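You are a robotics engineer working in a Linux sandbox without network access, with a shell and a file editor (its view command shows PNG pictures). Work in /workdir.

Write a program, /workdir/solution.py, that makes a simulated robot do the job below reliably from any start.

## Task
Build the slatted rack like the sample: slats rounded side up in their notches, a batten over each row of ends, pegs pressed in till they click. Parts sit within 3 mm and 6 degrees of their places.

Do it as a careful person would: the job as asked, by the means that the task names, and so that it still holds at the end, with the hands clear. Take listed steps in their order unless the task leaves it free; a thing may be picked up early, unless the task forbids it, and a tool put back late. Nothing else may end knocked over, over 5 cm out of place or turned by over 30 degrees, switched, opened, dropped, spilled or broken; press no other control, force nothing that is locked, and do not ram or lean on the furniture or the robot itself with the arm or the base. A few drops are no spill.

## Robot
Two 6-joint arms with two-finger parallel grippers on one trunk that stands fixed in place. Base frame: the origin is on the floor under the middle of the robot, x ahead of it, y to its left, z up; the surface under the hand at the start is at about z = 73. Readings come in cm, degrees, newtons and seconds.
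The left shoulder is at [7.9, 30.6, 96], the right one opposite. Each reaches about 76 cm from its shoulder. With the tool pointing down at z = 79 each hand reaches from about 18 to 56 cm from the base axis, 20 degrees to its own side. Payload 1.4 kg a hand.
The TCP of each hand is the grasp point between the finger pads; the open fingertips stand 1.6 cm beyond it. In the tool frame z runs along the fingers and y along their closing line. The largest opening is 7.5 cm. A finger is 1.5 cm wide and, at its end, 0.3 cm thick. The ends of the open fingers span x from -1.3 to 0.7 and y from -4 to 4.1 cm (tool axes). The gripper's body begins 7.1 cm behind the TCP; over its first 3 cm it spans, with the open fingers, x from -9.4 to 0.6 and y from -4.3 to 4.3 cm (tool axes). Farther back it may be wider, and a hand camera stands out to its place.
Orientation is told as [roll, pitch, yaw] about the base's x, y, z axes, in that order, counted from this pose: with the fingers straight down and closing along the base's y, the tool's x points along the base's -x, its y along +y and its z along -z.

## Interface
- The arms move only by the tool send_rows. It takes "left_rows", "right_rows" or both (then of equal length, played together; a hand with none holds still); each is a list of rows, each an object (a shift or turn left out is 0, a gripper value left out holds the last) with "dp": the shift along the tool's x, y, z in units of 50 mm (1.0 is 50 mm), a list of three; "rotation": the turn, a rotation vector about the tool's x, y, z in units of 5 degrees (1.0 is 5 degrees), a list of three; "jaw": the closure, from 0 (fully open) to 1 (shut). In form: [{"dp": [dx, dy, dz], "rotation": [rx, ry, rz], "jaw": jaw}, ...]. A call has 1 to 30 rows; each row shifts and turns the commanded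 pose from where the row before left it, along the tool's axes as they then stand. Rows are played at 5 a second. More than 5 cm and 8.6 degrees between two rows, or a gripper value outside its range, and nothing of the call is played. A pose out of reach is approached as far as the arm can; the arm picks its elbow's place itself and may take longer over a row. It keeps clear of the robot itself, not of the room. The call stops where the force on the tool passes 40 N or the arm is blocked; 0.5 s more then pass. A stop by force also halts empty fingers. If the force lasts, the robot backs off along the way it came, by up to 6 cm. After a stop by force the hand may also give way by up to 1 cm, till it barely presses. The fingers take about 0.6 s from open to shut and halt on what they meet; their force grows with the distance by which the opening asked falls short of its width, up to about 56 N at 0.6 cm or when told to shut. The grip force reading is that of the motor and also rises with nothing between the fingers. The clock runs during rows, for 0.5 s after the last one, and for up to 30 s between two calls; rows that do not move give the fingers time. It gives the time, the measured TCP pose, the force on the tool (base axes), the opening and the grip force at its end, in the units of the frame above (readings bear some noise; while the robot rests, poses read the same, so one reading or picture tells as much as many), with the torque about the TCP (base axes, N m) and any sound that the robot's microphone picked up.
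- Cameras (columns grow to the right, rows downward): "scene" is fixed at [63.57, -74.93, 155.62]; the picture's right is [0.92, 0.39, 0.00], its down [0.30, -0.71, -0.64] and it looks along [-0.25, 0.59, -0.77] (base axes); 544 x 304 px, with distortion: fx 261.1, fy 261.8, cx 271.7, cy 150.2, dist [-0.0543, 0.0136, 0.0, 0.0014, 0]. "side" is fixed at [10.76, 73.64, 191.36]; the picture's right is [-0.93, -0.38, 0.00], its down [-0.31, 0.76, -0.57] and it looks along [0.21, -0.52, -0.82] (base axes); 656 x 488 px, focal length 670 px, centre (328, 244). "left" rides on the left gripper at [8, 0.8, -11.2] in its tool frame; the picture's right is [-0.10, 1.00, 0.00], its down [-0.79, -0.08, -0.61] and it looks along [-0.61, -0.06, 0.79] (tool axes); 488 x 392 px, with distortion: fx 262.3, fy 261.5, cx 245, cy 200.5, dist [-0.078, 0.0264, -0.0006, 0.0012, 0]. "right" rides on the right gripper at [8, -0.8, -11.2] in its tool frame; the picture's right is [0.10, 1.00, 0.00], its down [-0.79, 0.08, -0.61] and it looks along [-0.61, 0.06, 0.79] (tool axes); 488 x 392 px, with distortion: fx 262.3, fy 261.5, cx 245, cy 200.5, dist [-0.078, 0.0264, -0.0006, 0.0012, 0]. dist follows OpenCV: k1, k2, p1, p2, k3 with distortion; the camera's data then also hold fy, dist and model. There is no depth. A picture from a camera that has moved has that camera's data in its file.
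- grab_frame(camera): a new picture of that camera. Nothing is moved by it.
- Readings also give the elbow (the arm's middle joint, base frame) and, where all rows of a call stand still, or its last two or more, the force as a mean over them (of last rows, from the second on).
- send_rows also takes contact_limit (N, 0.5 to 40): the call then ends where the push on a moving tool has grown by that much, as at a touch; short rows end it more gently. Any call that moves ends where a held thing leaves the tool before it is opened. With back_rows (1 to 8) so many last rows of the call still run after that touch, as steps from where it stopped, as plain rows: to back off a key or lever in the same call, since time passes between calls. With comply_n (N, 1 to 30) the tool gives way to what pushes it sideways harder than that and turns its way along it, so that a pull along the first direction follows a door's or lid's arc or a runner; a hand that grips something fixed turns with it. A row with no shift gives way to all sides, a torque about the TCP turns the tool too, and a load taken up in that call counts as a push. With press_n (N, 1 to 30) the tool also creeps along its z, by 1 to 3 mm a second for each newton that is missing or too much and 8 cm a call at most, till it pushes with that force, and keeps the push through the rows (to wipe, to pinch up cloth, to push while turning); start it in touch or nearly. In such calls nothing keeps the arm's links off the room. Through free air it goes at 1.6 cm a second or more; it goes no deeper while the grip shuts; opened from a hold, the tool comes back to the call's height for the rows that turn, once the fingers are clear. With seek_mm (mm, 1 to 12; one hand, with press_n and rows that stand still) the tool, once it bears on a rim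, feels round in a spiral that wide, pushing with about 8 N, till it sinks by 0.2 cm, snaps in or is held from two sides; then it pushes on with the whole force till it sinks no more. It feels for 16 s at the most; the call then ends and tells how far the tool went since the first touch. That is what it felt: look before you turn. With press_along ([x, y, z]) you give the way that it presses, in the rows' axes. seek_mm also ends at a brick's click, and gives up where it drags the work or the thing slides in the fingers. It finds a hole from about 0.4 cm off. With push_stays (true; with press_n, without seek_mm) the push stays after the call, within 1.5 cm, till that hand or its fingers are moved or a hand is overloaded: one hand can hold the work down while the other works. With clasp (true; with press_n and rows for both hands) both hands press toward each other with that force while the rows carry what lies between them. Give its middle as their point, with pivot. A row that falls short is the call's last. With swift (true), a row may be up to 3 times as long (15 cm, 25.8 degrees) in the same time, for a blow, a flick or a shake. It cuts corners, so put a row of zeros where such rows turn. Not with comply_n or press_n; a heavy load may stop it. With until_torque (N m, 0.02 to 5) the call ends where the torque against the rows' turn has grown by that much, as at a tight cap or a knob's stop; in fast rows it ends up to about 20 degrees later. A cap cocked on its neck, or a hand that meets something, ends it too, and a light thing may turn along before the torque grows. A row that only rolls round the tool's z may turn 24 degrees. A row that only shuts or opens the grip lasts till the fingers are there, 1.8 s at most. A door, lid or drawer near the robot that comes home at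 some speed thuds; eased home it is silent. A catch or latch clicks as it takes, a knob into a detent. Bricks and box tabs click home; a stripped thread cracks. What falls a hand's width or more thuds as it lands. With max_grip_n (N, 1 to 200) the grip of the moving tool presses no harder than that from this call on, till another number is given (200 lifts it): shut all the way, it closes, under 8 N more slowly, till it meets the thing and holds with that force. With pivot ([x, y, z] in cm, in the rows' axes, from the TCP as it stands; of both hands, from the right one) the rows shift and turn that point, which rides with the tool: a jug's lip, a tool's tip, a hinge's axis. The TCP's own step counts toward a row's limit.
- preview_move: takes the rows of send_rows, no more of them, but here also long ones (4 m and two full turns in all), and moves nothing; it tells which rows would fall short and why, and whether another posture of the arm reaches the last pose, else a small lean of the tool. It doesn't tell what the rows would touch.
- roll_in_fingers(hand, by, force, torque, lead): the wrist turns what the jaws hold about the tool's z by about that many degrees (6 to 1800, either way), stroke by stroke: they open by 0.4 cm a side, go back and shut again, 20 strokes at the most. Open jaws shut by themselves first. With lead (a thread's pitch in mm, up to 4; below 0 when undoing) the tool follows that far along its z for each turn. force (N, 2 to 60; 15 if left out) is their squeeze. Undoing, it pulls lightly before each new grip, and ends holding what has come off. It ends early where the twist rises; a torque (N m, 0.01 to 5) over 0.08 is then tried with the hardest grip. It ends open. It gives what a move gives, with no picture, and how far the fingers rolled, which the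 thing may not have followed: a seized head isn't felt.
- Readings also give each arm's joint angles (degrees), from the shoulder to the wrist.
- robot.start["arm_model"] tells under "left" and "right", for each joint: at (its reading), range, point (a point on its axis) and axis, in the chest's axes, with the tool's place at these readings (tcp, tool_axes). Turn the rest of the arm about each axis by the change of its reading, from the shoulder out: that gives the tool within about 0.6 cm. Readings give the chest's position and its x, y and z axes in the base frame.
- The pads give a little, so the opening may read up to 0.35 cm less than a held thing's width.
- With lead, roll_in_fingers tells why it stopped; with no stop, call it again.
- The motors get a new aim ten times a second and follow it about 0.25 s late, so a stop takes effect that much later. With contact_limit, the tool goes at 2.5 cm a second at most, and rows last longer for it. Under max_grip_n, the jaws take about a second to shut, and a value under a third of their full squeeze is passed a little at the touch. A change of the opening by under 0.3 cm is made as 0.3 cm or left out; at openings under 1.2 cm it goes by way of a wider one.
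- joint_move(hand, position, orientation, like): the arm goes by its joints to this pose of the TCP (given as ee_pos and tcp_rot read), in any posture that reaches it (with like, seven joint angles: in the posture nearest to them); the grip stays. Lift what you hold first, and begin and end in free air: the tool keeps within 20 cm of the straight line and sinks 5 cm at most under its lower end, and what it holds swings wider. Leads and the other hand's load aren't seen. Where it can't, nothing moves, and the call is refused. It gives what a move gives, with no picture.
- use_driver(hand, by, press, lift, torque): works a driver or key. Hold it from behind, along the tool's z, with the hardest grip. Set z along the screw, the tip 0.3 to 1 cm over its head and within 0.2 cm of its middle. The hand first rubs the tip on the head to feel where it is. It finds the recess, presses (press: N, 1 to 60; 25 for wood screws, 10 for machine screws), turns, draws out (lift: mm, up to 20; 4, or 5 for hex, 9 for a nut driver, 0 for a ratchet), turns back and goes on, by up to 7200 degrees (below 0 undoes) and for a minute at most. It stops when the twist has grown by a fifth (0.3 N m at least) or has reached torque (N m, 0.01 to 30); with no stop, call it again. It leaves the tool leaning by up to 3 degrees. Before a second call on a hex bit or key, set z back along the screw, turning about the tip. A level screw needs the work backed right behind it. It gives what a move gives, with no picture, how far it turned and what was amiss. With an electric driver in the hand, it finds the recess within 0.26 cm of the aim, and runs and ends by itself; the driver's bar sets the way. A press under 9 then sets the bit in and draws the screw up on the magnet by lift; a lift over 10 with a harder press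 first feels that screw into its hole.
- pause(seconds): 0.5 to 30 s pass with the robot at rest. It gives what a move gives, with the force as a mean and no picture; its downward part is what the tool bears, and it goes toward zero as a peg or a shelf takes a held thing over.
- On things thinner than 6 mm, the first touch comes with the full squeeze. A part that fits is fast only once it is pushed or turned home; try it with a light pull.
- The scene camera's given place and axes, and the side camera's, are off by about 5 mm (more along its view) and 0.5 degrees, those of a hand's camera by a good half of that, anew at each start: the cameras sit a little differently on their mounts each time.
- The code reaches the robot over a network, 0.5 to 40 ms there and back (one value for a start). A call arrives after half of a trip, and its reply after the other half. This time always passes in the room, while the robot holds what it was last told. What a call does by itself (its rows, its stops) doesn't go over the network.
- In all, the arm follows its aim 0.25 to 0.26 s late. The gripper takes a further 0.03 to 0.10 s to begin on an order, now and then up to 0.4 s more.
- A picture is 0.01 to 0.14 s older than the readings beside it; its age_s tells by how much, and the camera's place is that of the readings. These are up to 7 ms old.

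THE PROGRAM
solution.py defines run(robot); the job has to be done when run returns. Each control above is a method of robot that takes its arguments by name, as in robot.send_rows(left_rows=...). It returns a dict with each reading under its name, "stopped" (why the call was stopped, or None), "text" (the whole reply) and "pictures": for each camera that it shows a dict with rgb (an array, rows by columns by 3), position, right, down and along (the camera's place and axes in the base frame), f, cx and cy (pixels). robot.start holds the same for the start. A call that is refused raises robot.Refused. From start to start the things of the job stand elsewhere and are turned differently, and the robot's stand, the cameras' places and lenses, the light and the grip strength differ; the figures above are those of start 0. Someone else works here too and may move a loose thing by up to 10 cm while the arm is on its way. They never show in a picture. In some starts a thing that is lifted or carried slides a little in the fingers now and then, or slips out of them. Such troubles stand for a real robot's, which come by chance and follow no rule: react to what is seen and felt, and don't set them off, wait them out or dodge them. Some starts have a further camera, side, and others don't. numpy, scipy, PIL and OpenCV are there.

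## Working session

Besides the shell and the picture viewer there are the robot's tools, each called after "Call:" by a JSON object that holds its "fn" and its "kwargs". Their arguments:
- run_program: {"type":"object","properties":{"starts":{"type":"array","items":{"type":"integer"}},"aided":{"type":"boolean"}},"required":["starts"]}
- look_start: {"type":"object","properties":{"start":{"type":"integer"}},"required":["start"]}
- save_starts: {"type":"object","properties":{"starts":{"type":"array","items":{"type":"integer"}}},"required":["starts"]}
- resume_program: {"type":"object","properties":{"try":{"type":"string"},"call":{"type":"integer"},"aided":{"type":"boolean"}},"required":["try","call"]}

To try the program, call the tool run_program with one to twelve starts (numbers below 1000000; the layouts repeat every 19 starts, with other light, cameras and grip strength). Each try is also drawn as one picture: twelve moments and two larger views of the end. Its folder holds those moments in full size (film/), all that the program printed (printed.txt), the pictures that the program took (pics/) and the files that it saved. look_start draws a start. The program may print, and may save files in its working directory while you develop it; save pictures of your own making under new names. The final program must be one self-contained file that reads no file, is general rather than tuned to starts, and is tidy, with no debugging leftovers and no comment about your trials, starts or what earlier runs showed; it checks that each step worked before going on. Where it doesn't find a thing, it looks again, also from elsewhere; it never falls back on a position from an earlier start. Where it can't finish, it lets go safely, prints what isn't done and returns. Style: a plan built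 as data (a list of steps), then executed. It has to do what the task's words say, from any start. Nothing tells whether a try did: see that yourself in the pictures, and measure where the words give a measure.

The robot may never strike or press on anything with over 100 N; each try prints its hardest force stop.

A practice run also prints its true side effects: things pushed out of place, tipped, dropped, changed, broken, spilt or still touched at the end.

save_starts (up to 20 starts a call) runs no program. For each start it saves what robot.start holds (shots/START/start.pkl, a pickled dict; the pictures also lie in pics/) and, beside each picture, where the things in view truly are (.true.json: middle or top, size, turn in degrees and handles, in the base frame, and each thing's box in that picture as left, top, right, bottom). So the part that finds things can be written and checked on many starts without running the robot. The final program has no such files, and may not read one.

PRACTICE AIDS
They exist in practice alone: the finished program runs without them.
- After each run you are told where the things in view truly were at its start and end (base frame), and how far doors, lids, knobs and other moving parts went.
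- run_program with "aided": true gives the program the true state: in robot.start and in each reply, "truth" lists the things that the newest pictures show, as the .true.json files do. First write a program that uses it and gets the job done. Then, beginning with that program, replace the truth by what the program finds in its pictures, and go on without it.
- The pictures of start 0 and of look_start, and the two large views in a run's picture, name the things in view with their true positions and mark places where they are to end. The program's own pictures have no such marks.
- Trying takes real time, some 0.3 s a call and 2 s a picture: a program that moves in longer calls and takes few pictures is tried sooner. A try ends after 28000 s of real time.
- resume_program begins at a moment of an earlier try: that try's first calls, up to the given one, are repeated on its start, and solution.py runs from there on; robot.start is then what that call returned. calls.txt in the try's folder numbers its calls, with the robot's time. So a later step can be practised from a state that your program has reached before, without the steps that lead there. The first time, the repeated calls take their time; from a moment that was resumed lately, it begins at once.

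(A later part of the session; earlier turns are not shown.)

```bash
cd /workdir && sed -n 1,420p src/f_steps.py
```

```text
# ---------------------------------------------------------------- taking and putting down

HOVER, SPARE = 4.5, 1.3
SLIDES = 0, -0.7, 0.7, -1.4, 1.4, -2.1, 2.1, -2.8, 2.8
TIPS, FINGER_ENDS = np.array([(0, 0, 1.6), (3, 0, 1.6), (0, 3, 1.6)]), box((-1.1, 0.6), [0], [1.6])
WRIST_AND_TIPS = np.vstack([TIPS, (0, 0, -15)])


class Grip:
    """A way to take a lying thing: where along it, and how the hand is turned and leant.

    The fingertips go to a height above the thing's origin. A grip that is askew turns the thing.
    """

    def __init__(self, width, along, yaw, lean, height, cost, skew=0):
        self.width, self.pad, self.yaw, self.lean = width, np.array([along, 0, 0]), yaw, lean
        self.height, self.cost, self.skew = height, cost, skew
        self.opening = width + SPARE + abs(skew) / 16

    def tool(self, thing):
        tool = hand_pose((0, 0, 0), heading(thing.pose) + self.yaw + self.skew, self.lean)
        lowest, pad = apply(tool, ONE_FINGER.corners)[:, 2].min(), apply(thing.pose, self.pad)
        tool[:3, 3] = pad - apply(tool, (-0.2, 0, 0.9))
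        tool[2, 3] = pad[2] + self.height - lowest
        return tool

    def load(self, thing, tool=None):
        """The thing in tool axes, once the closing fingers have squared and centred it."""
        pad = apply(thing.pose, self.pad)
        turned_thing = shift(*pad) @ turn("z", self.skew) @ shift(*-pad) @ thing.pose
        held = inverse(self.tool(thing) if tool is None else tool) @ turned_thing
        held[1, :3] = held[1, :3].round()
        rotation = squared_up(held[:3, :3])
        return Thing(thing.kind, pose(rotation, (held[0, 3], -rotation[1] @ self.pad, held[2, 3])))


def slat_grips(width, ends):
    """Grips near the end that points to the camera, so that the slat stays in view."""
    return [Grip(width, sign * along, yaw, lean, 0.1, cost + abs(lean - 22) ** 2 / 60 + abs(skew) / 2, skew)
            for sign, yaw in ((-1, 0), (1, 180)) for along, cost, skew in ends
            for lean in (12, 22, 32, 42, 50)]


SLAT_KINDS = ("green slat", "pale slat")
GRIPS = {kind: slat_grips(WIDTH[kind], ((4, 0, 0), (5, 1, 0), (7.5, 5, 0))) for kind in SLAT_KINDS}
GRIPS["batten"] = [Grip(WIDTH["batten"], along, yaw, lean, 0.2, abs(lean - 20) / 10)
                   for along, yaw in ((-10.5, 0), (10.5, 180)) for lean in (10, 20, 30, 40)]
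GRIPS["peg"] = [Grip(WIDTH["peg"], -0.45, yaw, lean, -0.85, cost)
                for yaw, lean, cost in ((180, -39, 0), (180, -30, 1), (180, -10, 3), (180, 10, 5),
                                        (0, -30, 5), (0, -10, 3), (0, 10, 3), (0, 30, 5))]
# Grips that serve only to lay a thing elsewhere.
ROUGH_GRIPS = {kind: slat_grips(WIDTH[kind], ((0, 0, 0), (7.5, 5, 25), (7.5, 5, -25)))
               for kind in SLAT_KINDS}
ROUGH_GRIPS["batten"] = [Grip(WIDTH["batten"], along, yaw, lean, 0.2, 5)
                         for along in (-5, 0, 5) for yaw in (0, 180) for lean in (0, 20, 40)]
ROUGH_GRIPS["peg"] = [Grip(WIDTH["peg"], -0.45, 180, 30, -0.85, 5)] + [
    Grip(PEG_HEAD + PEG_TIP, (PEG_TIP - PEG_HEAD) / 2, yaw, lean, -0.7, 18)
    for yaw in (90, 270) for lean in (-10, 10, 25, 38)]


def above(where, height=HOVER):
    return shift(z=height) @ where


def cheapest(options):
    """The option with the least cost (its first entry), or None if none is possible."""
    return min((o for o in options if o and o[0] < np.inf), key=lambda o: o[0], default=None)


def strain(arm, room, tool, opening, fine=False):
    """How awkward a pose is for an arm, the more so if it failed there; infinite if impossible.

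    Fine work wants a well bent elbow.
    """
    q = arm.joints_for(tool)
    if q is None:
        return np.inf
    body, fingers = apply(tool, HAND_BODY), apply(tool, finger_points(opening))
    body_gap = min(room.solid_gap(body), body[:, 2].min() - room.table)
    finger_gap = room.solid_gap(fingers)
    if body_gap < 0.4 or finger_gap < 0.05 or (hovering := arm.joints_for(above(tool))) is None:
        return np.inf
    base_gap = min(arm.base_gap(q, opening), arm.base_gap(hovering, opening))
    if base_gap < 0.3:
        return np.inf
    cramp = max(0, 9 - min(arm.slack(q), arm.slack(hovering) + 2)) ** 2 / 5
    cramp += fine * max(0, 65 - np.degrees(q[2])) ** 2 / 25
    tightness = 3 * max(0, 1 - body_gap) + 8 * max(0, 0.4 - finger_gap) + 5 * max(0, 2 - base_gap)
    clutter = 8 * np.clip(0.4 - room.clutter_gap(np.vstack([body, fingers])), 0, 2.5)
    apart = [norm(apply(tool - old, WRIST_AND_TIPS), axis=1).max() for old in arm.tried]
    failures = 6 * np.exp(-(np.array(apart) / 3) ** 2).sum()
    return cramp + tightness + clutter + failures


def takes(room, thing, ways):
    """Those of the ways (cost, arm, grip) in which a thing can be taken, with their whole cost."""
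    for cost, arm, grip in ways:
        cost += strain(arm, room, grip.tool(thing), grip.opening)
        if cost < np.inf:
            yield cost, arm, grip


def see_loose(bench, arm, thing, slip):
    """Looks at a loose thing and notes where it lies; gives the sight and what it shows."""
    sight, others = arm.look(), bench.things([thing])
    poses = [thing.pose @ shift(slide) for slide in ((0, 1.2, -1.2) if slip > 0.3 else [0])]
    if thing.astray:
        poses.append(bench.lying(thing.kind, *thing.centre[:2], heading(thing.pose)).pose)
    kinds = [thing.kind] + ["edgewise slat"] * (thing.kind == "green slat")
    doubt, reach = lying_doubt(thing, slip), 20 if slip > 0.3 else 7
    seen = best_of((best_fit([sight], Thing(kind, where), others, doubt, reach)
                    for kind in kinds for where in poses), 0.7)
    if seen.score < (0.25 if thing.kind == "peg" else 0.35):
        bench.mirages.append(thing)
        raise Setback(f"the {thing.kind} is not where it was")
    thing.pose = seen.pose
    return sight, seen


def slat_roll(looks):
    """By how many degrees a slat is rolled off its flat side: only its rounded one has rings."""
    right, middle, left = np.max([ring_marks(*look) for look in looks], axis=0)
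    note("rings", marks=np.array([right, middle, left]))
    if middle > 0.09:
        return 0
    return 180 if max(left, right) < 0.09 else 90 if right > left else -90


def look_from_aside(bench, arm, peg, grip):
    """A sight of a peg from across its axis, if the arm gets there."""
    def vantage(yaw, lean):
        return hand_pose(peg.centre + (0, 0, 5.5), heading(peg.pose) + yaw, lean)

    room, grip_yaw = Room(bench), np.radians(grip.yaw)
    best = cheapest((strain(arm, room, vantage(yaw, lean), grip.opening) + abs(lean - 25) / 8
                     + 6 * abs(np.cos(np.radians(yaw))) - np.cos(np.radians(yaw) - grip_yaw), yaw, lean)
                    for yaw in (50, 70, 90, 110, 130, -50, -70, -90, -110, -130) for lean in (10, 25))
    if best:
        travel(bench, arm, vantage(*best[1:]), grip.opening)
        return [arm.look()]
    return []


def tilt_of(peg):
    return -np.degrees(np.arcsin(peg.pose[2, 0]))


def peg_rest(bench, peg, asides):
    """The tilt of a peg as seen from aside: on its head alone, on its tip too, or over an edge."""
    guesses = (Thing("peg", peg.pose @ turn("y", rest - tilt_of(peg))) for rest in PEG_RESTS)
    fits = [fit(asides, guess, bench.things([peg]), (0.4, 0.4, 0.4, 0.7, 6, 0.7), 10)
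            for guess in guesses if asides]
    seen = best_of([Thing("peg", peg.pose, 0.3), *fits])
    note("rest", top=tilt_of(peg), aside=[(round(tilt_of(f), 1), round(f.score, 2)) for f in fits], at=peg.centre)
    tilt = 1.15 * tilt_of(seen)
    return tilt if tilt > PEG_RESTS[1] + 5 else min(PEG_RESTS, key=lambda rest: abs(rest - tilt))


def rest_peg(peg, tilt, sight, floor):
    """Corrects what one sight tells badly, a peg's tilt and distance, by how it rests on a floor."""
    height = floor - apply(turn("y", tilt), peg.shape.solids[0])[:, 2].min()
    ray = peg.centre - sight.pose[:3, 3]
    lifted = shift(*ray / ray[2] * (height - peg.centre[2])) @ peg.pose
    peg.pose = lifted @ turn("y", tilt - tilt_of(peg))


def pick(bench, arm, thing, grip):
    """Takes a loose thing. A slat that is found off its flat side is rolled over instead."""
    is_peg = thing.kind == "peg"
    arm.tried.append(grip.tool(thing))
    asides = look_from_aside(bench, arm, thing, grip) if is_peg else []
    travel(bench, arm, above(grip.tool(thing)), grip.opening)
    looks = [see_loose(bench, arm, thing, 0.7)]
    arm.move([above(grip.tool(thing), 2.4)], EASY)
    looks.append(see_loose(bench, arm, thing, 0.3))
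    roll = slat_roll(looks) if thing.kind in SLAT_KINDS else 0
    arm.settle(above(grip.tool(thing), 0.5), TIPS, 0.2)
    arm.move([above(grip.tool(thing), -0.7 if is_peg else -0.4 * thing.astray)], touching=True)
    if is_peg and not thing.astray:
        floor = apply(arm.tool, FINGER_ENDS)[:, 2].min()
        rest_peg(thing, peg_rest(bench, thing, asides), looks[1][0], floor)
    arm.grip(0)
    if not -0.5 < arm.opening - (SLAT_TOP if abs(roll) == 90 else grip.width) < 0.2:
        arm.grip(grip.opening)
        raise Setback(f"the fingers missed the {thing.kind}")
    bench.loose.remove(thing)
    arm.load, arm.origin = grip.load(thing, arm.tool), arm.tool
    arm.move([above(arm.tool, 1), above(arm.tool)], 0.3, touching=thing.astray)
    if roll:
        roll_over(bench, arm, roll)
        raise Setback(f"a {thing.kind} lay off its flat side")
    see_load(bench, arm, arm.look(), settled=False)


def see_load(bench, arm, sight, settled=True):
    """Notes how the load lies in the fingers, seeking along it if it seems to have slid.

    Tells whether it was seen, as far as it should be in view.
    """
    def slid_by(length):
        guess = Thing(held.kind, held.pose @ shift(length))
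        slid = fit([sight], guess, others, (0.3, 0.1, 0.05, 0.5, 0.15, 0.5), 10)
        slid.score *= 0.75 if length else 1
        return slid

    held, others = Thing(arm.load.kind, sight.tool @ arm.load.pose), bench.things()
    seen = fit([sight], held, others, (0.1, 0.03, 0.1, 0.3, 0.5, 0.1), 4) if settled else held
    if settled and seen.certainty is None:
        return True
    if seen.score < 0.6:
        slid = best_of(map(slid_by, SLIDES), 0.6)
        seen = slid if slid.score > seen.score + 0.1 else seen
    if held.kind == "peg":
        camera = sight.pose[:3, 3]
        ray = seen.centre - camera
        seen.pose[:3, 3] = camera + ray * norm(held.centre - camera) / norm(ray)
    if seen.score > 0.2:
        arm.load.pose = inverse(sight.tool) @ seen.pose
    return seen.score > 0.2


def open_up(arm, spare=SPARE):
    arm.load = None
    arm.grip(arm.opening + 0.1 + spare)


def lift_off(arm):
    arm.move([above(arm.tool, 1.8), above(arm.tool)], 0.3, touching=True)


def laying(bench, load, spot):
    """The tool's pose when it lays its load down as the thing at a spot lies."""
    tool = spot.pose @ inverse(load.pose)
    points = apply(tool, np.vstack([apply(load.pose, load.shape.corners), FINGER_ENDS]))
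    return above(tool, bench.table - points[:, 2].min())


def put_down(bench, arm, tool):
    """Lays the load on the table, and lets go of it even if it meets the table early."""
    travel(bench, arm, above(tool))
    try:
        arm.move([above(tool, 0.6)], 0.3, touching=True)
        arm.move([above(tool, -0.1)], touching=True)
        bench.loose.append(Thing(arm.load.kind, arm.tool @ arm.load.pose, 1.0))
    finally:
        open_up(arm)
    lift_off(arm)


def free_spots(bench, room, kind, near):
    """A thing of this kind laid in turn at each free spot of the table, the nearest first."""
    spots = floor_grid(WORK_AREA, 4, 1).reshape(-1, 3)
    spots = spots[(spots @ bench.outline.T).max(1) < -3, :2]
    spots = spots[norm(spots - near[:2], axis=1).argsort()]
    for (x, y), yaw in itertools.product(spots, range(0, 360, 30)):
        thing = bench.lying(kind, x, y, yaw)
        points = apply(thing.pose, thing.shape.points[::4])
        on_table = (np.c_[points[:, :2], np.ones(len(points))] @ bench.outline.T).max() < 0
        if on_table and not bench.is_in_frame(thing.centre):
            if min(room.solid_gap(points), room.clutter_gap(points)) > 2:
                yield thing


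def lay_aside(bench, arm):
    """Puts what an arm holds on the nearest free spot of the table, or else back where it lay."""
    room = Room(bench)
    spots = free_spots(bench, room, arm.load.kind, arm.tool[:3, 3])
    tools = (laying(bench, arm.load, spot) for spot in spots)
    easy = (tool for tool in tools if strain(arm, room, tool, arm.opening + SPARE) < 5)
    put_down(bench, arm, next(easy, arm.origin))


def roll_over(bench, arm, roll):
    """Lets a slat go just over the table, with the hand rolled so that it tips toward its flat side."""
    def tools():
        for spot in free_spots(bench, room, arm.load.kind, arm.tool[:3, 3]):
            for angle in (80, -80) if roll == 180 else [-np.sign(roll) * 55]:
                tool = spot.pose @ turn("x", angle) @ inverse(arm.load.pose)
                tool = above(tool, bench.table - min(apply(tool, held)[:, 2].min(),
                                                     apply(tool, HAND_BODY)[:, 2].min() - 1))
                if max(strain(arm, room, tool @ shift(z=-back), opening) for back in (0, 3)) < 6:
                    yield tool

    room, opening = Room(bench), arm.opening + SPARE
    held = np.vstack([apply(arm.load.pose, arm.load.shape.corners), finger_points(opening)])
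    tool = next(tools(), None)
    if tool is None:
        raise Setback(f"there is no room to roll the {arm.load.kind} over")
    travel(bench, arm, above(tool))
    arm.move([above(tool, 0.6)], 0.3, touching=True)
    arm.move([tool], touching=True)
    open_up(arm)
    arm.move([tool @ shift(z=-3)], 0.3, touching=True)
    lift_off(arm)


def any_ways(bench, room, thing):
    """The ways (cost, arm, grip) to take a thing only to lay it elsewhere, the cheapest first."""
    ways = [(grip.cost / 3, arm, grip) for arm in bench.arms
            for grip in GRIPS[thing.kind] + ROUGH_GRIPS[thing.kind]]
    return sorted(takes(room, thing, ways), key=lambda way: way[0])


def put_right(bench, _):
    """Takes the topmost of the parts that are astray and lays it on the table."""
    thing = max((thing for thing in bench.loose if thing.astray), key=lambda t: t.centre[2])
    for _, arm, grip in any_ways(bench, Room(bench, [thing]), thing):
        note("stray", kind=thing.kind, at=thing.centre, yaw=grip.yaw, lean=grip.lean)
        pick(bench, arm, thing, grip)
        return lay_aside(bench, arm)
    bench.mirages.append(thing)
    raise Setback(f"a {thing.kind} lies where the fingers cannot take it")


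def handier_spot(bench, thing, wanted):
    """The cheapest way (cost, arm, grip, thing, spot) to lay a thing where a wanted way takes it.

    If there is none, it is the way to bring the thing between the two arms.
    """
    room = Room(bench, [thing])
    ways = any_ways(bench, room, thing)[:6]
    front, options = apply(bench.frame.pose, (-FRAME_HALF[0] - 5, 0, 0)), []
    for spot in itertools.islice(free_spots(bench, room, thing.kind, front), 600 * bool(ways)):
        then = cheapest(takes(room, spot, wanted))
        if then or not options:
            first = cheapest((cost + strain(arm, room, laying(bench, grip.load(thing), spot), grip.opening),
                              arm, grip) for cost, arm, grip in ways)
            options += [(first[0] + (then[0] if then else 100), *first[1:], thing, spot)] if first else []
        if len(options) > 12:
            break
    return cheapest(options)


def best_seat(bench, arm, room, seats, load):
    """The seat (of the pairs of cost and pose) to which an arm best brings a load."""
    def effort(seat):
        tool = bench.frame.pose @ seat @ inverse(load.pose)
        return strain(arm, room, tool, WIDTH[load.kind], fine=load.kind == "peg")

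    return cheapest((cost + effort(seat), seat) for cost, seat in seats)


def is_in_lane(bench, thing):
    """Whether a thing lies where the rack will be drawn to."""
    ahead, aside, _ = apply(inverse(bench.frame.pose), thing.centre)
    return ahead < 0 and abs(aside) < FRAME_HALF[1] + 4 and thing.centre[0] > 28


def fetch(bench, kind, seats):
    """Takes a part so that one of the seats is in reach, laying it handier first if that pays."""
    room, model = Room(bench, bench.loose), bench.lying(kind, 0, 0, 0)
    wanted = [(grip.cost + seat[0], arm, grip) for grip in GRIPS[kind] for arm in bench.arms
              if (seat := best_seat(bench, arm, room, seats, grip.load(model)))]
    wanted.sort(key=lambda way: way[0])
    for relays in range(4):
        parts = sorted((t for t in bench.loose if t.kind == kind), key=lambda t: t.centre[1])
        if kind == "peg" and relays == 0:
            parts = [peg for peg in parts if is_in_lane(bench, peg)] or parts
        way = cheapest((cost + 2 * rank + 20 * (thing.score < SURE), arm, grip, thing)
                       for rank, thing in enumerate(parts)
                       for cost, arm, grip in takes(Room(bench, [thing]), thing, wanted))
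        relay = None
        if wanted and (not way or way[0] > wanted[0][0] + 10 + 10 * relays):
            relay = cheapest(handier_spot(bench, thing, wanted[:5]) for thing in parts[:-3:-1])
        if relay and (not way or relay[0] + 8 < way[0]):
            _, arm, grip, thing, spot = relay
            note("relay", side=arm.side, cost=relay[0], direct=way and way[0], yaw=grip.yaw, lean=grip.lean, skew=grip.skew, at=thing.centre, to=spot.centre, heading=heading(spot.pose))
            pick(bench, arm, thing, grip)
            put_down(bench, arm, laying(bench, arm.load, spot))
        elif way:
            _, arm, grip, thing = way
            note("fetch", side=arm.side, cost=way[0], least=wanted[0][0], along=grip.pad[0], yaw=grip.yaw, lean=grip.lean, at=thing.centre)
            pick(bench, arm, thing, grip)
            seat = best_seat(bench, arm, Room(bench), seats, arm.load)
            if not seat:
                raise Setback(f"the {kind} lies badly in the fingers")
            arm.tried.append(holding_at(bench, arm, seat[1]))
            return arm, seat[1]
        else:
            break
    raise Setback(f"no {kind} can be brought to its place")


# ---------------------------------------------------------------- working by eye

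def see_frame(bench, sight, moved=None):
    """Fits the frame, together with the battens on it unless they have just been moved."""
    def shifted(x, y):
        seen = fit_frame(bench, sight, bench.frame.pose @ shift(x, y),
                         (0.5, 0.5, 0.4, 1.2, 1.2, 1.2), 10, riding)
        seen.score *= 0.75 if x or y else 1
        return seen

    riding = [place for place in BATTEN_PLACES if place is not moved]
    seen = best_of(itertools.starmap(shifted, ((0, 0), (1, 0), (-1, 0), (0, 1), (0, -1))), 0.42)
    if seen.score < 0.25:
        raise Setback("the frame is not where it was")
    bench.frame.pose = seen.pose


def watch(bench, arm):
    """Looks at the frame and the load together; gives the load's pose in the frame's axes."""
    sight = arm.look()
    see_frame(bench, sight)
    if not see_load(bench, arm, sight):
        raise Setback(f"the {arm.load.kind} is not to be seen in the fingers")
    return inverse(bench.frame.pose) @ sight.tool @ arm.load.pose


def holding_at(bench, arm, where):
    """The tool's pose when its load is at a pose in the frame's axes."""
    return bench.frame.pose @ where @ inverse(arm.load.pose)


def steer(bench, arm, where, points, tolerance):
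    """Brings these points of the load to where they belong, by eye."""
    for _ in range(3):
        now = watch(bench, arm)
        note("steer", miss=apply(now, points) - apply(where, points))
        if within(tolerance, now, where, points):
```

```bash
cd /workdir && sed -n 421,800p src/f_steps.py; cat src/g_plan.py src/x_dev.py
```

```text
            return
        arm.settle(holding_at(bench, arm, where), apply(arm.load.pose, points), 0.8 * np.array(tolerance))


# ---------------------------------------------------------------- the slats

SLAT_ENDS, NOTCH_DEPTH = box((-SLAT_HALF, SLAT_HALF), [0], [0]), FRAME_TOP - NOTCH_FLOOR


def seat_slat(bench, place):
    """Dips the near end into its notch, draws it against the wall and lowers the far end."""
    arm, seat = fetch(bench, place.kind, [(0, above(place.pose, 0.4) @ turn("z", flip)) for flip in (0, 180)])

    def slat(ahead, near, far):
        slope = turn("y", np.degrees((near - far) / (2 * SLAT_HALF)))
        return shift(ahead, 0, (near + far) / 2) @ place.pose @ slope @ pose(seat[:3, :3])

    start = slat(0.4, NOTCH_DEPTH + 0.4, NOTCH_DEPTH + 1.5)
    travel(bench, arm, holding_at(bench, arm, above(start, 1.5)))
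    for _ in range(5):
        steer(bench, arm, start, SLAT_ENDS, (0.35, 0.15, 0.3))
        way = (slat(0.4, 0.5, NOTCH_DEPTH + 0.4), slat(-0.5, 0.5, NOTCH_DEPTH + 0.4),
               slat(-0.5, 0.35, 0), slat(0, 0.15, 0.1))
        arm.move([holding_at(bench, arm, where) for where in way], touching=True)
        miss = apply(watch(bench, arm), SLAT_ENDS) - apply(slat(0, 0, 0), SLAT_ENDS)
        note("peck", miss=miss)
        if miss[:, 2].max() < NOTCH_DEPTH - 0.4:
            break
        arm.move([holding_at(bench, arm, where) for where in (way[0], start)], touching=True)
    else:
        raise Setback("the slat does not go into its notches")
    open_up(arm, 0.5)
    lift_off(arm)
    sight = arm.look()
    see_frame(bench, sight)
    bench.built[place] = place.pose
    if not see_built(bench, [sight], place, *SLAT_CHECK, least=0.5):
        del bench.built[place]
        raise Setback(f"the {place.name} does not lie in its notches")


# ---------------------------------------------------------------- the battens

BATTEN_HOLES = box((-HOLE_Y, HOLE_Y), [0], [0])
FINGERTIP = Shape(finger_solids(0, FINGER[:2]), (1, 1, 1), gap=0.1)
VANTAGES = [((-7, 0, 16), -15, 3), ((-9, 3, 16), -20, 8), ((-12, 8, 15), -25, 15), ((-16, 10, 13), -25, 25)]
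PUSH_Y = 11.6                    # between the two outermost slats


def batten_holes(bench, place):
    """Where the right and the left hole of a batten are, in the frame's axes."""
    holes = apply(bench.built[place], BATTEN_HOLES)
    return holes[holes[:, 1].argsort()]


def move_holes(bench, place, holes):
    """Notes that a batten has been moved so that its holes are about here."""
    along = holes[1] - holes[0]
    yaw = np.degrees(np.arctan2(along[1], along[0]))
    bench.built[place] = shift(*holes.mean(0)[:2], FRAME_TOP) @ turn("z", yaw)


def survey_batten(bench, arm, place, slip, far_off=False):
    """Notes how a batten lies, from where the camera has the whole frame in view."""
    bench.level_frame()
    room, vantages = Room(bench), [bench.frame.pose @ sided(arm, *where) for where in VANTAGES]
    costs = [rank + strain(arm, room, tool, 0) for rank, tool in enumerate(vantages)]
    travel(bench, arm, vantages[np.argmin(costs)])
    sight = arm.look()
    if far_off:
        bench.frame.pose = best_of([seek_frame(bench, sight, 1), bench.frame]).pose
    for doubt, reach in ((slip, 20 if slip > 0.3 else 7), (0.1, 3)):
        see_frame(bench, sight, place)
        if not see_built(bench, [sight], place, (doubt, doubt, 0.02, 0.1, 0.05, 3 * doubt), reach):
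            raise Setback(f"the {place.name} is not where it was")
    note("batten", miss=batten_holes(bench, place) - apply(place.pose, BATTEN_HOLES))


def touching_pose(point, way, yaw, lean):
    """The tool's pose when its shut fingertips, going this way, meet a point of a batten's side."""
    tool = hand_pose((0, 0, 0), yaw, lean)
    tips = apply(tool, FINGERTIP.corners[FINGERTIP.corners[:, 2] > 1])
    tip = tips[tips @ way > (tips @ way).max() - 0.2].mean(0)
    points = apply(tool, FINGERTIP.points) - tip
    overhang = (points[points[:, 2] < BATTEN_TOP / 2] @ way).max()
    return shift(*point - tip - overhang * way) @ tool


def next_push(bench, place):
    """The point, direction and length of the push that a batten needs most, in the frame's axes."""
    holes = batten_holes(bench, place) + (0, 0, BATTEN_TOP / 2)
    lack = apply(place.pose, BATTEN_HOLES) - holes
    along = (holes[1] - holes[0]) / (2 * HOLE_Y)
    end = abs(lack[:, 0]).argmax()
    if abs(lack[end, 0]) < min(0.5, abs(lack[0, 1])):
        way = along * np.sign(lack[0, 1])
        return holes.mean(0) - BATTEN_HALF * way, way, abs(lack[0, 1])
    way = np.array([along[1], -along[0], 0]) * np.sign(lack[end, 0])
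    side = holes[end] - way * WIDTH["batten"] / 2
    point = side + along * (np.sign(side[1]) * PUSH_Y - side[1]) / along[1]
    length = min(abs(lack[end, 0]), abs(lack[1 - end, 0]) + 2.5)
    return point, np.array([np.sign(way[0]), 0, 0]), length * (HOLE_Y + PUSH_Y) / (2 * HOLE_Y)


def shove(bench, place, point, way, length, carried=()):
    """Pushes on a batten's side with shut fingers; gives the arm and how far it got."""
    def stroke(yaw, lean):
        touch = touching_pose(point, way, yaw, lean)
        return [bench.frame.pose @ shift(*way * distance) @ touch for distance in (-0.7, length)]

    def cost(arm, yaw, lean):
        strains = (strain(arm, room, tool, 0) for room, tool in zip(rooms, stroke(yaw, lean)))
        return sum(strains) + (abs(yaw) + lean) / 20

    rooms = Room(bench, [place]), Room(bench, [place, *carried])
    free = [arm for arm in bench.arms if not arm.load]
    best = cheapest((cost(*way), *way) for way in
                    itertools.product(free, range(-30, 31, 15), (8, 20, 30, 40, 50)))
    if not best:
        raise Setback(f"the {place.name} is out of reach")
    _, arm, yaw, lean = best
    note("push", side=arm.side, cost=best[0], yaw=yaw, lean=lean, point=point, way=way, length=length)
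    travel(bench, arm, above(stroke(yaw, lean)[0], 2.5), 0)
    see_frame(bench, arm.look())
    start, end = stroke(yaw, lean)
    arm.settle(start, TIPS[:1], 0.15)
    shares = np.linspace(0, 1 - 0.05 / (length + 0.7), 2 + int(length / 3))[1:]
    arm.move([blend(start, end, share) for share in shares], touching=length > 1)
    lack = apply(end - arm.tool, TIPS[0]) @ bench.frame.pose[:3, :3] @ way
    back = blend(end, start, (0.7 + max(lack, 0)) / (length + 0.7))
    arm.move([back, above(back, 2.5)], 0.3)
    return arm, length - lack


def push_batten(bench, place):
    point, way, length = next_push(bench, place)
    arm, length = shove(bench, place, point, way, length)
    holes = batten_holes(bench, place)
    levered = (holes[:, 1] * point[1] > 0) * 2 * HOLE_Y / (HOLE_Y + PUSH_Y)
    shares = np.ones(2) if abs(way[1]) > 0.5 else levered
    move_holes(bench, place, holes + shares[:, None] * length * way)
    survey_batten(bench, arm, place, 0.5)


def is_over_holes(bench, place, tolerance=1.2):
    """Whether a batten lies so near its place that a peg's tip can draw it there."""
    if place not in bench.built:
        return False
    return abs(batten_holes(bench, place) - apply(place.pose, BATTEN_HOLES)).max() < tolerance


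def align_batten(bench, place):
    for pushes in range(20):
        if is_over_holes(bench, place, 0.35 if pushes < 10 else 0.6):
            return
        push_batten(bench, place)
    raise Setback(f"the {place.name} does not come over its holes")


def lay_batten(bench, place):
    """Lays a batten across the frame as near to its place as the hand reaches; pushes it home."""
    arm = bench.arms[0]
    if place not in bench.built:
        shorts = np.arange(0, 13, 1.5) if place.pose[0, 3] > 0 else [0]
        seats = [(short / 2, shift(-short, 0, 0.1) @ place.pose @ turn("z", flip))
                 for short in shorts for flip in (0, 180)]
        arm, seat = fetch(bench, "batten", seats)
        travel(bench, arm, holding_at(bench, arm, above(seat, 2.5)))
        steer(bench, arm, above(seat, 0.4), BATTEN_HOLES, (0.2, 0.2, 0.4))
        arm.move([holding_at(bench, arm, above(seat, -0.2))], touching=True)
        bench.built[place] = above(seat, -0.1)
        open_up(arm)
        lift_off(arm)
    survey_batten(bench, arm, place, 0.4)
    align_batten(bench, place)


# ---------------------------------------------------------------- the pegs

PEG_POINT, DECK = np.array([(PEG_TIP, 0, 0)]), FRAME_TOP + BATTEN_TOP
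HOME = PEG_TIP - PEG_HEAD                       # the depth of a peg's tip once it has clicked
GENTLE, FIRM, GIVE = (2, 5, 9), (12, 15, 18, 21, 24, 27, 30, 33), 0.033         # N, N, cm per N
FEELING = [(0, 0), (0.22, 0), (-0.22, 0), (0, 0.2), (0, -0.2), (0.44, 0), (-0.44, 0), (0, 0),
           (0.22, 0.22), (-0.22, -0.22), (0.22, -0.22), (-0.22, 0.22)]          # ahead, aside
PECKS = 0, 0.25, -0.25, 0, 0.5, -0.5
HEAD_GRIPS = [Grip(WIDTH["peg"], 0, yaw, lean, -0.4, abs(lean - 10) / 5 + abs(yaw) / 60)
              for yaw in range(-45, 46, 15) for lean in (4, 10, 16, 22, 28, 35)]


def tip_of(bench, arm):
    """Where the tip of a held peg is, in the frame's axes."""
    return apply(inverse(bench.frame.pose) @ arm.tool @ arm.load.pose, PEG_POINT)[0]


def bear_down(bench, arm, force):
    """Pushes a held peg down; gives how far its tip then is below the top of the battens."""
    arm.push(apply(arm.load.pose, PEG_POINT)[0], force)
    note("tip", force=force, at=np.r_[abs(tip_of(bench, arm)[:2]) - (HOLE_X, HOLE_Y), tip_of(bench, arm)[2] - DECK])
    return DECK - tip_of(bench, arm)[2] - GIVE * force


def sinks_in(bench, arm):
    """Whether a held peg enters the frame under a gentle push; if not, the push is eased off."""
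    depths = [bear_down(bench, arm, force) for force in GENTLE]
    if depths[-1] > np.clip(depths[0], BATTEN_TOP - 0.2, BATTEN_TOP + 0.2) + 0.3:
        return True
    bear_down(bench, arm, 0)
    if depths[-1] < BATTEN_TOP / 2:
        raise Setback("the peg has left the batten's hole")
    return False


def leave_peg(bench, arm):
    """Lets go of a peg that stands in the frame, and notes how deep it is."""
    tip = tip_of(bench, arm)
    place = min(PEG_PLACES, key=lambda place: norm(place.pose[:2, 3] - tip[:2]))
    bench.built[place] = above(place.pose, 0 if arm.clicked else max(0.2, tip[2] - DECK + HOME))
    bench.clicked |= {place} if arm.clicked else set()
    open_up(arm)


def drive_home(bench, arm):
    """Pushes a peg that has entered the frame harder and harder till it clicks, and leaves it."""
    most = arm.strength(arm.q, apply(arm.load.pose, PEG_POINT)[0])
    for force in np.minimum(FIRM, most):
        bear_down(bench, arm, force)
        if arm.clicked or force == most:
            break
    for share in (0.5, 0):
        bear_down(bench, arm, share * force)
    note("home", q3=np.degrees(arm.q[2]), clicked=arm.clicked, most=most, force=force)
    leave_peg(bench, arm)
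    lift_off(arm)


def peg_at(seat, spot, depth):
    """The pose of a peg, turned like its seat, with its tip this far below the battens' top."""
    return pose(seat[:3, :3], (*spot, DECK + PEG_TIP - depth))


def hand_axes(arm, seat):
    """The directions ahead of and aside from a hand that holds a peg at a seat."""
    ahead = np.cross((seat @ inverse(arm.load.pose))[:3, 1], (0, 0, 1))[:2]
    return np.array([ahead, (-ahead[1], ahead[0])]) / norm(ahead)


def dip(bench, arm, where, depth):
    """Brings a held peg exactly to a pose, and lowers it from there."""
    tool = holding_at(bench, arm, where)
    arm.move([tool], touching=True)
    arm.settle(tool, apply(arm.load.pose, PEG_POINT), (0.12, 0.12, 0.3))
    arm.move([above(tool, -depth)], touching=True)


def enter_batten(bench, arm, place, seat):
    """Pecks at the batten till a held peg's tip is in its hole; gives by how much it aimed off."""
    (batten,), end = place.rests_on, int(place.pose[1, 3] > 0)
    for error in np.outer(PECKS, hand_axes(arm, seat)[0]):
        aim = batten_holes(bench, batten)[end, :2] + error
        travel(bench, arm, holding_at(bench, arm, peg_at(seat, aim, -2.5)))
        steer(bench, arm, peg_at(seat, aim, -0.6), PEG_POINT, (0.15, 0.15, 0.25))
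        dip(bench, arm, peg_at(seat, aim, -0.6), 1.05)
        note("dip", at=tip_of(bench, arm) - (*aim, DECK), error=error)
        if bear_down(bench, arm, 3) > 0.4:
            holes = batten_holes(bench, batten)
            holes[end, :2] = place.pose[:2, 3]
            move_holes(bench, batten, holes)
            return error
        arm.move([above(arm.tool, 1), above(arm.tool, 2.5)], touching=True)
        survey_batten(bench, arm, batten, 0.5)
        if not is_over_holes(bench, batten):
            align_batten(bench, batten)
    raise Setback("the peg does not go into the batten's hole")


def enter_frame(bench, arm, seat, spot):
    """Feels about a spot for the frame's hole, with a held peg's tip in the batten."""
    for offset in FEELING @ hand_axes(arm, seat):
        dip(bench, arm, peg_at(seat, spot + offset, 0.7), 0.7)
        if sinks_in(bench, arm):
            return
    arm.move([above(arm.tool, 1.5), above(arm.tool, 3)], touching=True)
    raise Setback("the peg does not go into the frame's hole")


def set_peg(bench, place):
    """Stands a peg through the batten into the frame, and pushes it in as far as the hand can."""
    survey_batten(bench, bench.arms[int(place.pose[1, 3] > 0)], place.rests_on[0], 0.4)
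    if not is_over_holes(bench, place.rests_on[0]):
        return
    seats = [above(place.pose, 0.25) @ turn("x", angle) for angle in range(0, 360, 15)]
    outward = place.pose[:2, 3] / norm(place.pose[:2, 3])       # from there the frame is in view
    arm, seat = fetch(bench, "peg", [(2.5 * (1 - seat[:2, 2] @ outward), seat) for seat in seats])
    arm.clicked = False
    error = enter_batten(bench, arm, place, seat)
    enter_frame(bench, arm, seat, place.pose[:2, 3] + 0.7 * error)
    drive_home(bench, arm)


def see_peg(bench, arm, place):
    """Looks at a peg in its hole; gives how far its head stands off the batten."""
    sight = arm.look()
    see_frame(bench, sight)
    see_built(bench, [sight], place, *CHECKS["peg"])
    note("peg", miss=bench.built[place][:3, 3] - place.pose[:3, 3])
    return bench.built[place][2, 3] - place.pose[2, 3]


def press_peg(bench, place):
    """Takes a peg that has not clicked by its head from above, where a hand pushes hardest."""
    def head():
        return Thing("peg", bench.frame.pose @ shift(*bench.built[place][:3, 3]))

    ways = [(grip.cost, arm, grip) for arm in bench.arms for grip in HEAD_GRIPS]
    way = cheapest(takes(Room(bench, [place]), head(), ways))
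    if not way:
        raise Setback(f"the {place.name} is out of reach")
    _, arm, grip = way
    note("press", side=arm.side, cost=way[0], yaw=grip.yaw, lean=grip.lean)
    arm.tried.append(grip.tool(head()))
    travel(bench, arm, above(grip.tool(head()), 3), grip.opening)
    see_peg(bench, arm, place)
    arm.move([above(grip.tool(head()), 1.2)], 0.3)
    arm.settle(grip.tool(head()), TIPS[:1], 0.15)
    arm.grip(0)
    if abs(arm.opening - grip.width) > 0.4:
        del bench.built[place]
        arm.grip(grip.opening)
        raise Setback(f"the {place.name} is not in its hole")
    arm.load = Thing("peg", inverse(arm.tool) @ bench.frame.pose @ bench.built[place])
    arm.clicked = False
    if max(bear_down(bench, arm, force) for force in GENTLE) < BATTEN_TOP + 0.3:
        bear_down(bench, arm, 0)
        enter_frame(bench, arm, bench.built[place], place.pose[:2, 3])
    drive_home(bench, arm)
    if place not in bench.clicked and see_peg(bench, arm, place) > 0.25:
        raise Setback(f"the {place.name} did not click")
    bench.clicked.add(place)


# ---------------------------------------------------------------- the frame

EASY_REACH, LEEWAY, STROKE = 47.0, 3.0, 9.0      # of a hand; of the frame's place; of one slide
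FRONT_EDGE = box([-FRAME_HALF[0]], np.linspace(-FRAME_HALF[1], FRAME_HALF[1], 30), [1])


def wanted_draw(bench):
    """How much nearer the pegs that have yet to click should be, as far as there is room."""
    heads = [apply(bench.frame.pose, p.pose[:3, 3]) for p in PEG_PLACES if p not in bench.clicked]
    reaches = [min(norm((head - arm.chain.points[0])[:2]) for arm in bench.arms) for head in heads]
    room, draw = Room(bench, [bench.frame, *bench.built]), 0
    while draw < max(reaches, default=0) - EASY_REACH:
        edge = apply(bench.frame.pose @ shift(-draw), FRONT_EDGE)
        if min(room.solid_gap(edge) - 2, room.clutter_gap(edge)) < 1.5:
            break
        draw += 0.5
    return draw


def slide_rack(bench, distance):
    """Slides the rack away from the robot, or toward it, by the middle of the pinned near batten."""
    place, way = BATTEN_PLACES[1], np.array([np.sign(distance), 0, 0])
    point = bench.built[place][:3, 3] + (0, 0, BATTEN_TOP / 2) - way * WIDTH["batten"] / 2
    arm, length = shove(bench, place, point, way, abs(distance), [bench.frame, *bench.built])
    bench.frame.pose = bench.frame.pose @ shift(*way * length)
    survey_batten(bench, arm, place, 0.3, far_off=True)


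def drawn_by(bench):
    """How much nearer to the robot than at first the frame stands."""
    return -apply(inverse(bench.site), bench.frame.centre)[0]


def draw_rack_near(bench, _):
    slide_rack(bench, -min(wanted_draw(bench), STROKE))


def push_rack_back(bench, _):
    slide_rack(bench, min(drawn_by(bench) - 0.5, STROKE))


# ---------------------------------------------------------------- the plan

def is_stuck(bench, arm):
    """Whether a held peg is in one of the frame's holes."""
    tip = abs(tip_of(bench, arm))
    return norm(tip[:2] - (HOLE_X, HOLE_Y)) < 1.5 and tip[2] < FRAME_TOP - 0.45


def clear_hands(bench):
    """Lays down whatever is held and parks both arms."""
    for arm in bench.arms:
        if arm.load and arm.opening < 0.5:
            open_up(arm)
        if arm.load and arm.load.kind == "peg" and is_stuck(bench, arm):
            leave_peg(bench, arm)
        if arm.aim is None or arm.tool[2, 3] < bench.table + 9:
            arm.back_off(bench.table + 12)
        if arm.load:
            lay_aside(bench, arm)
    for arm in bench.arms:
        if bench.site is None:
            arm.go_by_joints(arm.parking)
        else:
            travel(bench, arm, arm.parking)


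def is_tidy(bench, _):
    return not any(thing.astray for thing in bench.loose)


def is_in(bench, place):
    return place in bench.built


def is_laid(bench, place):
    """Whether a batten is over its holes, or pinned by a peg at each of them."""
    pegs = [peg for peg in PEG_PLACES if place in peg.rests_on]
    return is_over_holes(bench, place) or all(peg in bench.built for peg in pegs)


def has_clicked(bench, place):
    return place in bench.clicked


def is_near(bench, _):
    return wanted_draw(bench) < LEEWAY


def is_back(bench, _):
    return drawn_by(bench) < LEEWAY


def peg_steps(places):
    return [step for place in places
            for step in ((set_peg, place, is_in), (press_peg, place, has_clicked))]


# Each step is an action, the place that it works on, and the test of whether it is done.
PLAN = ([(put_right, RACK, is_tidy)]
        + [(seat_slat, place, is_in) for place in SLAT_PLACES]
        + [(lay_batten, place, is_laid) for place in BATTEN_PLACES]
        + peg_steps(PEG_PLACES[2:])
        + [(draw_rack_near, RACK, is_near)]
        + peg_steps(PEG_PLACES[:2])
        + [(push_rack_back, RACK, is_back)])
PATIENCE = 7                         # rounds that may pass without getting further


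def steps_left(bench):
    if bench.outline is None:
        return [step[:2] for step in PLAN]
    return [(action, place) for action, place, is_done in PLAN if not is_done(bench, place)]


def work_round(bench):
    """Takes stock and does the steps that are left; tells whether there were none."""
    clear_hands(bench)
    take_stock(bench)
    for count in range(2 * len(PLAN)):
        if not steps_left(bench):
            return count == 0
        action, place = steps_left(bench)[0]
        action(bench, place)
        bench.level_frame()
        for arm in bench.arms:
            arm.tried = []
    return False


def run(robot):
    """Works through the plan till a fresh look finds every step done."""
    bench, most, idle_rounds = Bench(robot), 0, 0
    while idle_rounds < PATIENCE:
        try:
            if work_round(bench):
                break
        except (Setback, robot.Refused) as setback:
            print("Setback:", setback)
        done = len(bench.built) + len(bench.clicked)
        most, idle_rounds = max(most, done), 0 if done > most else idle_rounds + 1
    for _ in range(3):
        try:
            clear_hands(bench)
            break
        except (Setback, robot.Refused) as setback:
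            print("Setback:", setback)
    undone = [f"{action.__name__} ({place.name})" for action, place in steps_left(bench)]
    print("Not done: " + ", ".join(undone) if undone else "The rack is built.")
import pickle, time, traceback
LOG, SHOTS = [], [0]
def note(tag, **kw):
    LOG.append(dict(tag=tag, shot=SHOTS[0], **kw))
def dump():
    pickle.dump(LOG, open('log.pkl', 'wb'))
_look, _fit, _send, _reach = Arm.look, fit, Arm.send, Arm.reach
def look(self):
    s = _look(self); SHOTS[0] += 1; s.number = SHOTS[0]
    note('look', real=time.time(), side=self.side, q=s.q, drive=s.drive, opening=s.opening, truth=self.reply.get('truth'))
    return s
def fit(views, thing, others, doubt, reach, riders=()):
    v = views[0]; seen = _fit(views, thing, others, doubt, reach, riders)
    note('fit', number=v.number, side=v.arm.side, view=v.pose, mount=v.arm.errors.mount(), opening=v.opening, kind=thing.kind, guess=thing.pose, pose=seen.pose,
         score=seen.score, certainty=seen.certainty, others=[(o.kind, o.pose) for o in others], doubt=doubt, reach=reach, riders=[(o.kind, o.pose) for o in riders])
    return seen
def send(self, rows, **options):
    try: _send(self, rows, **options)
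    finally:
        r = self.reply; text = [l for l in r['text'].split('\n') if not l.startswith(('left_', 'right_', 'chest', 'clock', 'stops so far'))]
        note('send', side=self.side, rows=len(rows), clock=r['clock'], q=self.q, aim=self.aim, tool=self.tool, opening=self.opening, force=r[self.side + '_ft_force'], text=text, truth=r.get('truth'))
def reach(self, goals, pace, opening=None, touching=False):
    q0 = self.q; _reach(self, goals, pace, opening, touching)
    note('reach', side=self.side, q0=q0, goal=goals[-1], q=self.q, drive=self.drive, lead=self.lead.copy(), pace=pace, touching=touching, miss=self.tool[:3, 3] - self.errors.tool(goals[-1])[:3, 3])
Arm.look, Arm.send, Arm.reach = look, send, reach
CALLS, STATE = [0], None
class Counting:
    def __init__(self, robot): self.robot, self.start, self.Refused = robot, robot.start, robot.Refused
    def __getattr__(self, name):
        def call(**kw):
            CALLS[0] += 1; return getattr(self.robot, name)(**kw)
        return call
def state_of(b):
    return dict(call=CALLS[0], arms=[(a.errors.values, a.lead.copy(), a.drive) for a in b.arms], frame=b.frame.pose, built={p.name: w for p, w in b.built.items()}, loose=[(t.kind, t.pose) for t in b.loose], table=b.table, outline=b.outline, clicked=[p.name for p in b.clicked], site=b.site)
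_Bench, _stock, _run, _print = Bench, take_stock, run, print
def Bench(robot):
    b = _Bench(robot)
    if STATE:
        named = {p.name: p for p in PLACES}
        for a, (values, lead, drive) in zip(b.arms, STATE['arms']): a.errors.values, a.lead, a.drive = values, lead, drive
        b.frame, b.built = Thing('frame', STATE['frame']), {named[n]: w for n, w in STATE['built'].items()}
        b.clicked = {named[n] for n in STATE.get('clicked', [])}
        b.loose, b.table, b.outline = [Thing(*t) for t in STATE['loose']], STATE['table'], STATE['outline']
        b.site = STATE.get('site', STATE['frame'])
    return b
def take_stock(bench):
    _stock(bench)
    note('stock', table=bench.table, clutter=bench.clutter, things=[(t.kind, t.pose, t.score, t.astray) for t in bench.things()], errors=[a.errors.values for a in bench.arms])
    _print(f'[stock {SHOTS[0]}: {len(bench.loose)}+{len(bench.built)}]', end=' ')
def logged(step):
    def call(bench, *what):
        note('place', name=step.__name__ + ' ' + what[0].name, state=state_of(bench)); step(bench, *what); pass
    call.__name__ = step.__name__; return call
PLAN = [(logged(step), *what) for step, *what in PLAN]
def print(*a):
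    note('setback', why=' '.join(map(str, a))); _print('|', SHOTS[0], *[str(x).replace('Setback:', '').replace('the ', '')[-200:].split('; commanded')[0].split('hand): ')[-1][:50] for x in a], end='| ')
def run(robot):
    note('start', start=robot.start); CALLS[0] = STATE['call'] if STATE else 0
    try: _run(Counting(robot))
    except Exception: _print(traceback.format_exc()[-900:])
    finally: dump()
```

```bash
cd /workdir && cat tmp/log.py; cat tmp/t2.py; cat tmp/sh.py; ls runs | tail -5; cat tmp/mk.py
```

```text
"""python tmp/log.py RUN list FROM TO [tags] | show N N N ... [k=2 crop=..]"""
exec(open('/workdir/tmp/lib.py').read())
def note(*a,**k): pass
def load(run):
    d=(glob.glob(f'runs/{run}') or sorted(glob.glob(f'runs/{run}*')))[0]; L=pickle.load(open(d+'/log.pkl','rb'))
    files=[f for f in sorted(glob.glob(d+'/pics/*.png'),key=lambda f:int(os.path.basename(f).split('_')[0])) if not os.path.basename(f).startswith('000_')]
    n=max(e['shot'] for e in L); return L,files[-n:] if n else []
def picture(f):
    j=json.load(open(f[:-4]+'.json')); j['rgb']=cv2.imread(f)[:,:,::-1].copy(); return j
import types
def view_of(e,files):
    v=View(picture(files[e['number']-1]),e['view']); Mi=inverse(e['mount']); v.arm=types.SimpleNamespace(load=None); v.number=e['number']
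    if e['kind']!='fingertips': v.hidden=v.cover([apply(Mi,s) for s in finger_solids(e['opening'],FINGER)+[PALM]])
    return v
def d6(a,b): return untwist(inverse(a)@b)*[1,1,1,57.3,57.3,57.3]
def line(e):
    t=e['tag']
    if t=='fit': return f"fit {e['kind']} {e['score']:.2f} d{d6(e['guess'],e['pose'])} at {e['pose'][:3,3]}"
    if t=='send': return f"send {e['side']} {e['rows']} t{e['clock']} {e['tool'][:3,3]} o{e['opening']} F{e['force']} {e['text'] or ''}"
    if t=='reach': return f"reach {e['side']} miss{e['miss']} want{np.degrees(e['goal']-e['q0'])} lack{np.degrees(e['goal']-e['q'])} {'touch' if e['touching'] else ''}"
    if t in('look','start','stock'): return t
    return t+' '+' '.join(f"{k}={np.round(v,2).tolist() if isinstance(v,(np.ndarray,float)) else v}" for k,v in e.items() if k not in('tag','shot','grip','truth','state'))
def shown(run,n,k=1,crop=None,refit=False):
    L,files=load(run)
    es=[e for e in L if e['tag']=='fit' and e['number']==n]; last={e['kind']:e for e in es}
    if not es: im=cv2.resize(picture(files[n-1])['rgb'],None,fx=k,fy=k)
    else:
        v=view_of(es[0],files); things=[Thing(e['kind'],e['pose']) for e in last.values()]
        if refit:
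            things=[fit([v],Thing(e['kind'],e['guess']),[Thing(*o) for o in e['others']],e['doubt'],e['reach'],[Thing(*o) for o in e['riders']]) for e in last.values()]
            print(run,n,[(t.kind,round(e['score'],2),round(float(t.score),2)) for t,e in zip(things,last.values())])
        others=[Thing(k,p) for k,p in es[-1]['others'] if not any(k==t.kind and norm(p[:3,3]-t.centre)<1.5 for t in things)]
        im=draw(v,things,others,k,crop,True).copy()
    cv2.putText(im,f'{run} {n}',(5,20),0,.6,(255,255,255),2); return im
if __name__=='__main__':
    L,files=load(sys.argv[1])
    if sys.argv[2]=='list':
        for e in L:
            if int(sys.argv[3])<=e['shot']<=int(sys.argv[4]) and (e['tag'] in sys.argv[5:] or (len(sys.argv)<6 and e['tag']!='look')): print(e['shot'],line(e))
    else:
        opt=dict(k=1,crop=None,cols=3); ims=[]
        for a in sys.argv[3:]:
            if '=' in a: opt[a.split('=')[0]]=eval(a.split('=')[1])
        for a in sys.argv[3:]:
            if '=' in a: continue
            es=[e for e in L if e['tag']=='fit' and e['number']==int(a)]; last={}
            for e in es: last[e['kind']]=e
            if not es:
                im=cv2.resize(picture(files[int(a)-1])['rgb'],None,fx=opt['k'],fy=opt['k'],interpolation=cv2.INTER_CUBIC); c=opt['crop']; k=opt['k']
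                ims.append(im[c[1]*k:c[3]*k,c[0]*k:c[2]*k] if c else im); continue
            v=view_of(es[0],files); things=[Thing(e['kind'],e['pose']) for e in last.values()]
            things+=[Thing(k,e['pose']@inverse(e['guess'])@p) for e in last.values() for k,p in e.get('riders',[]) if not any(k==t.kind and norm(p[:3,3]-t.centre)<1.5 for t in things)]
            others=[Thing(k,p) for k,p in es[-1]['others'] if not any(k==t.kind and norm(p[:3,3]-t.centre)<1.5 for t in things)]
            im=draw(v,things,others,opt['k'],opt['crop'],True).copy(); cv2.putText(im,a,(5,20),0,.6,(255,255,255),2); ims.append(im)
        mosaic(ims,min(opt['cols'],len(ims)))
exec(open('/workdir/tmp/log.py').read().split("if __name__")[0])
np.set_printoptions(precision=1,suppress=True,linewidth=200)
def seg(run,a,b):
    L,_=load(run); print('==',run)
    for e in L:
        if a<=e['shot']<=b:
            if e['tag']=='send': print(e['shot'],'send',e['rows'],e['tool'][:3,3],'F',e['force'],'lag',None if e['aim'] is None else np.degrees(e['aim']-e['q']),[t[:90] for t in e['text'] if 'joints allow' not in t] or '')
            elif e['tag'] in('tip','seat','fetch','relay','setback','press','pushed','home','place','peg','batten','push','steer','peck','seated'): print(e['shot'],line(e)[:200])
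if __name__=='__main__':
    a=sys.argv[1:]
    for i in range(0,len(a),3): seg(a[i],int(a[i+1]),int(a[i+2]))
"""python tmp/sh.py RUN:N ... [k=1 cols=3]"""
exec(open('/workdir/tmp/log.py').read().split("if __name__")[0])
opt=dict(k=1,cols=3,crop=None,refit=False)
for a in sys.argv[1:]:
    if '=' in a: opt[a.split('=')[0]]=eval(a.split('=')[1])
ims=[]
for a in sys.argv[1:]:
    if ':' in a:
        run,ns=a.split(':')
        ims+=[shown(run,int(n),opt['k'],opt['crop'],opt['refit']) for n in ns.split(',')]
mosaic(ims,min(opt['cols'],len(ims)))
036_start17
037_start17
037_start18
037_start20
037_start21
"""python tmp/mk.py [RUN 'step name' [nth]] [extra.py]: builds the dev solution.py"""
import sys,glob,pickle
args=[a for a in sys.argv[1:] if not a.endswith('.py')]
s=''.join(open(f).read() for f in sorted(glob.glob('/workdir/src/[a-x]_*.py')))
if args:
    d=(glob.glob(f'/workdir/runs/{args[0]}') or sorted(glob.glob(f'/workdir/runs/{args[0]}*')))[0]; L=pickle.load(open(d+'/log.pkl','rb'))
    st=[e for e in L if e['tag']=='place' and e['name'].startswith(args[1])][int(args[2]) if len(args)>2 else 0]['state']
    s+=f"STATE = pickle.loads({pickle.dumps(st)!r})\n"; print('resume',d.split('/')[-1],'call',st['call'])
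s+=''.join(open(a).read() for a in sys.argv[1:] if a.endswith('.py'))
compile(s,'solution.py','exec'); open('/workdir/solution.py','w').write(s)
```

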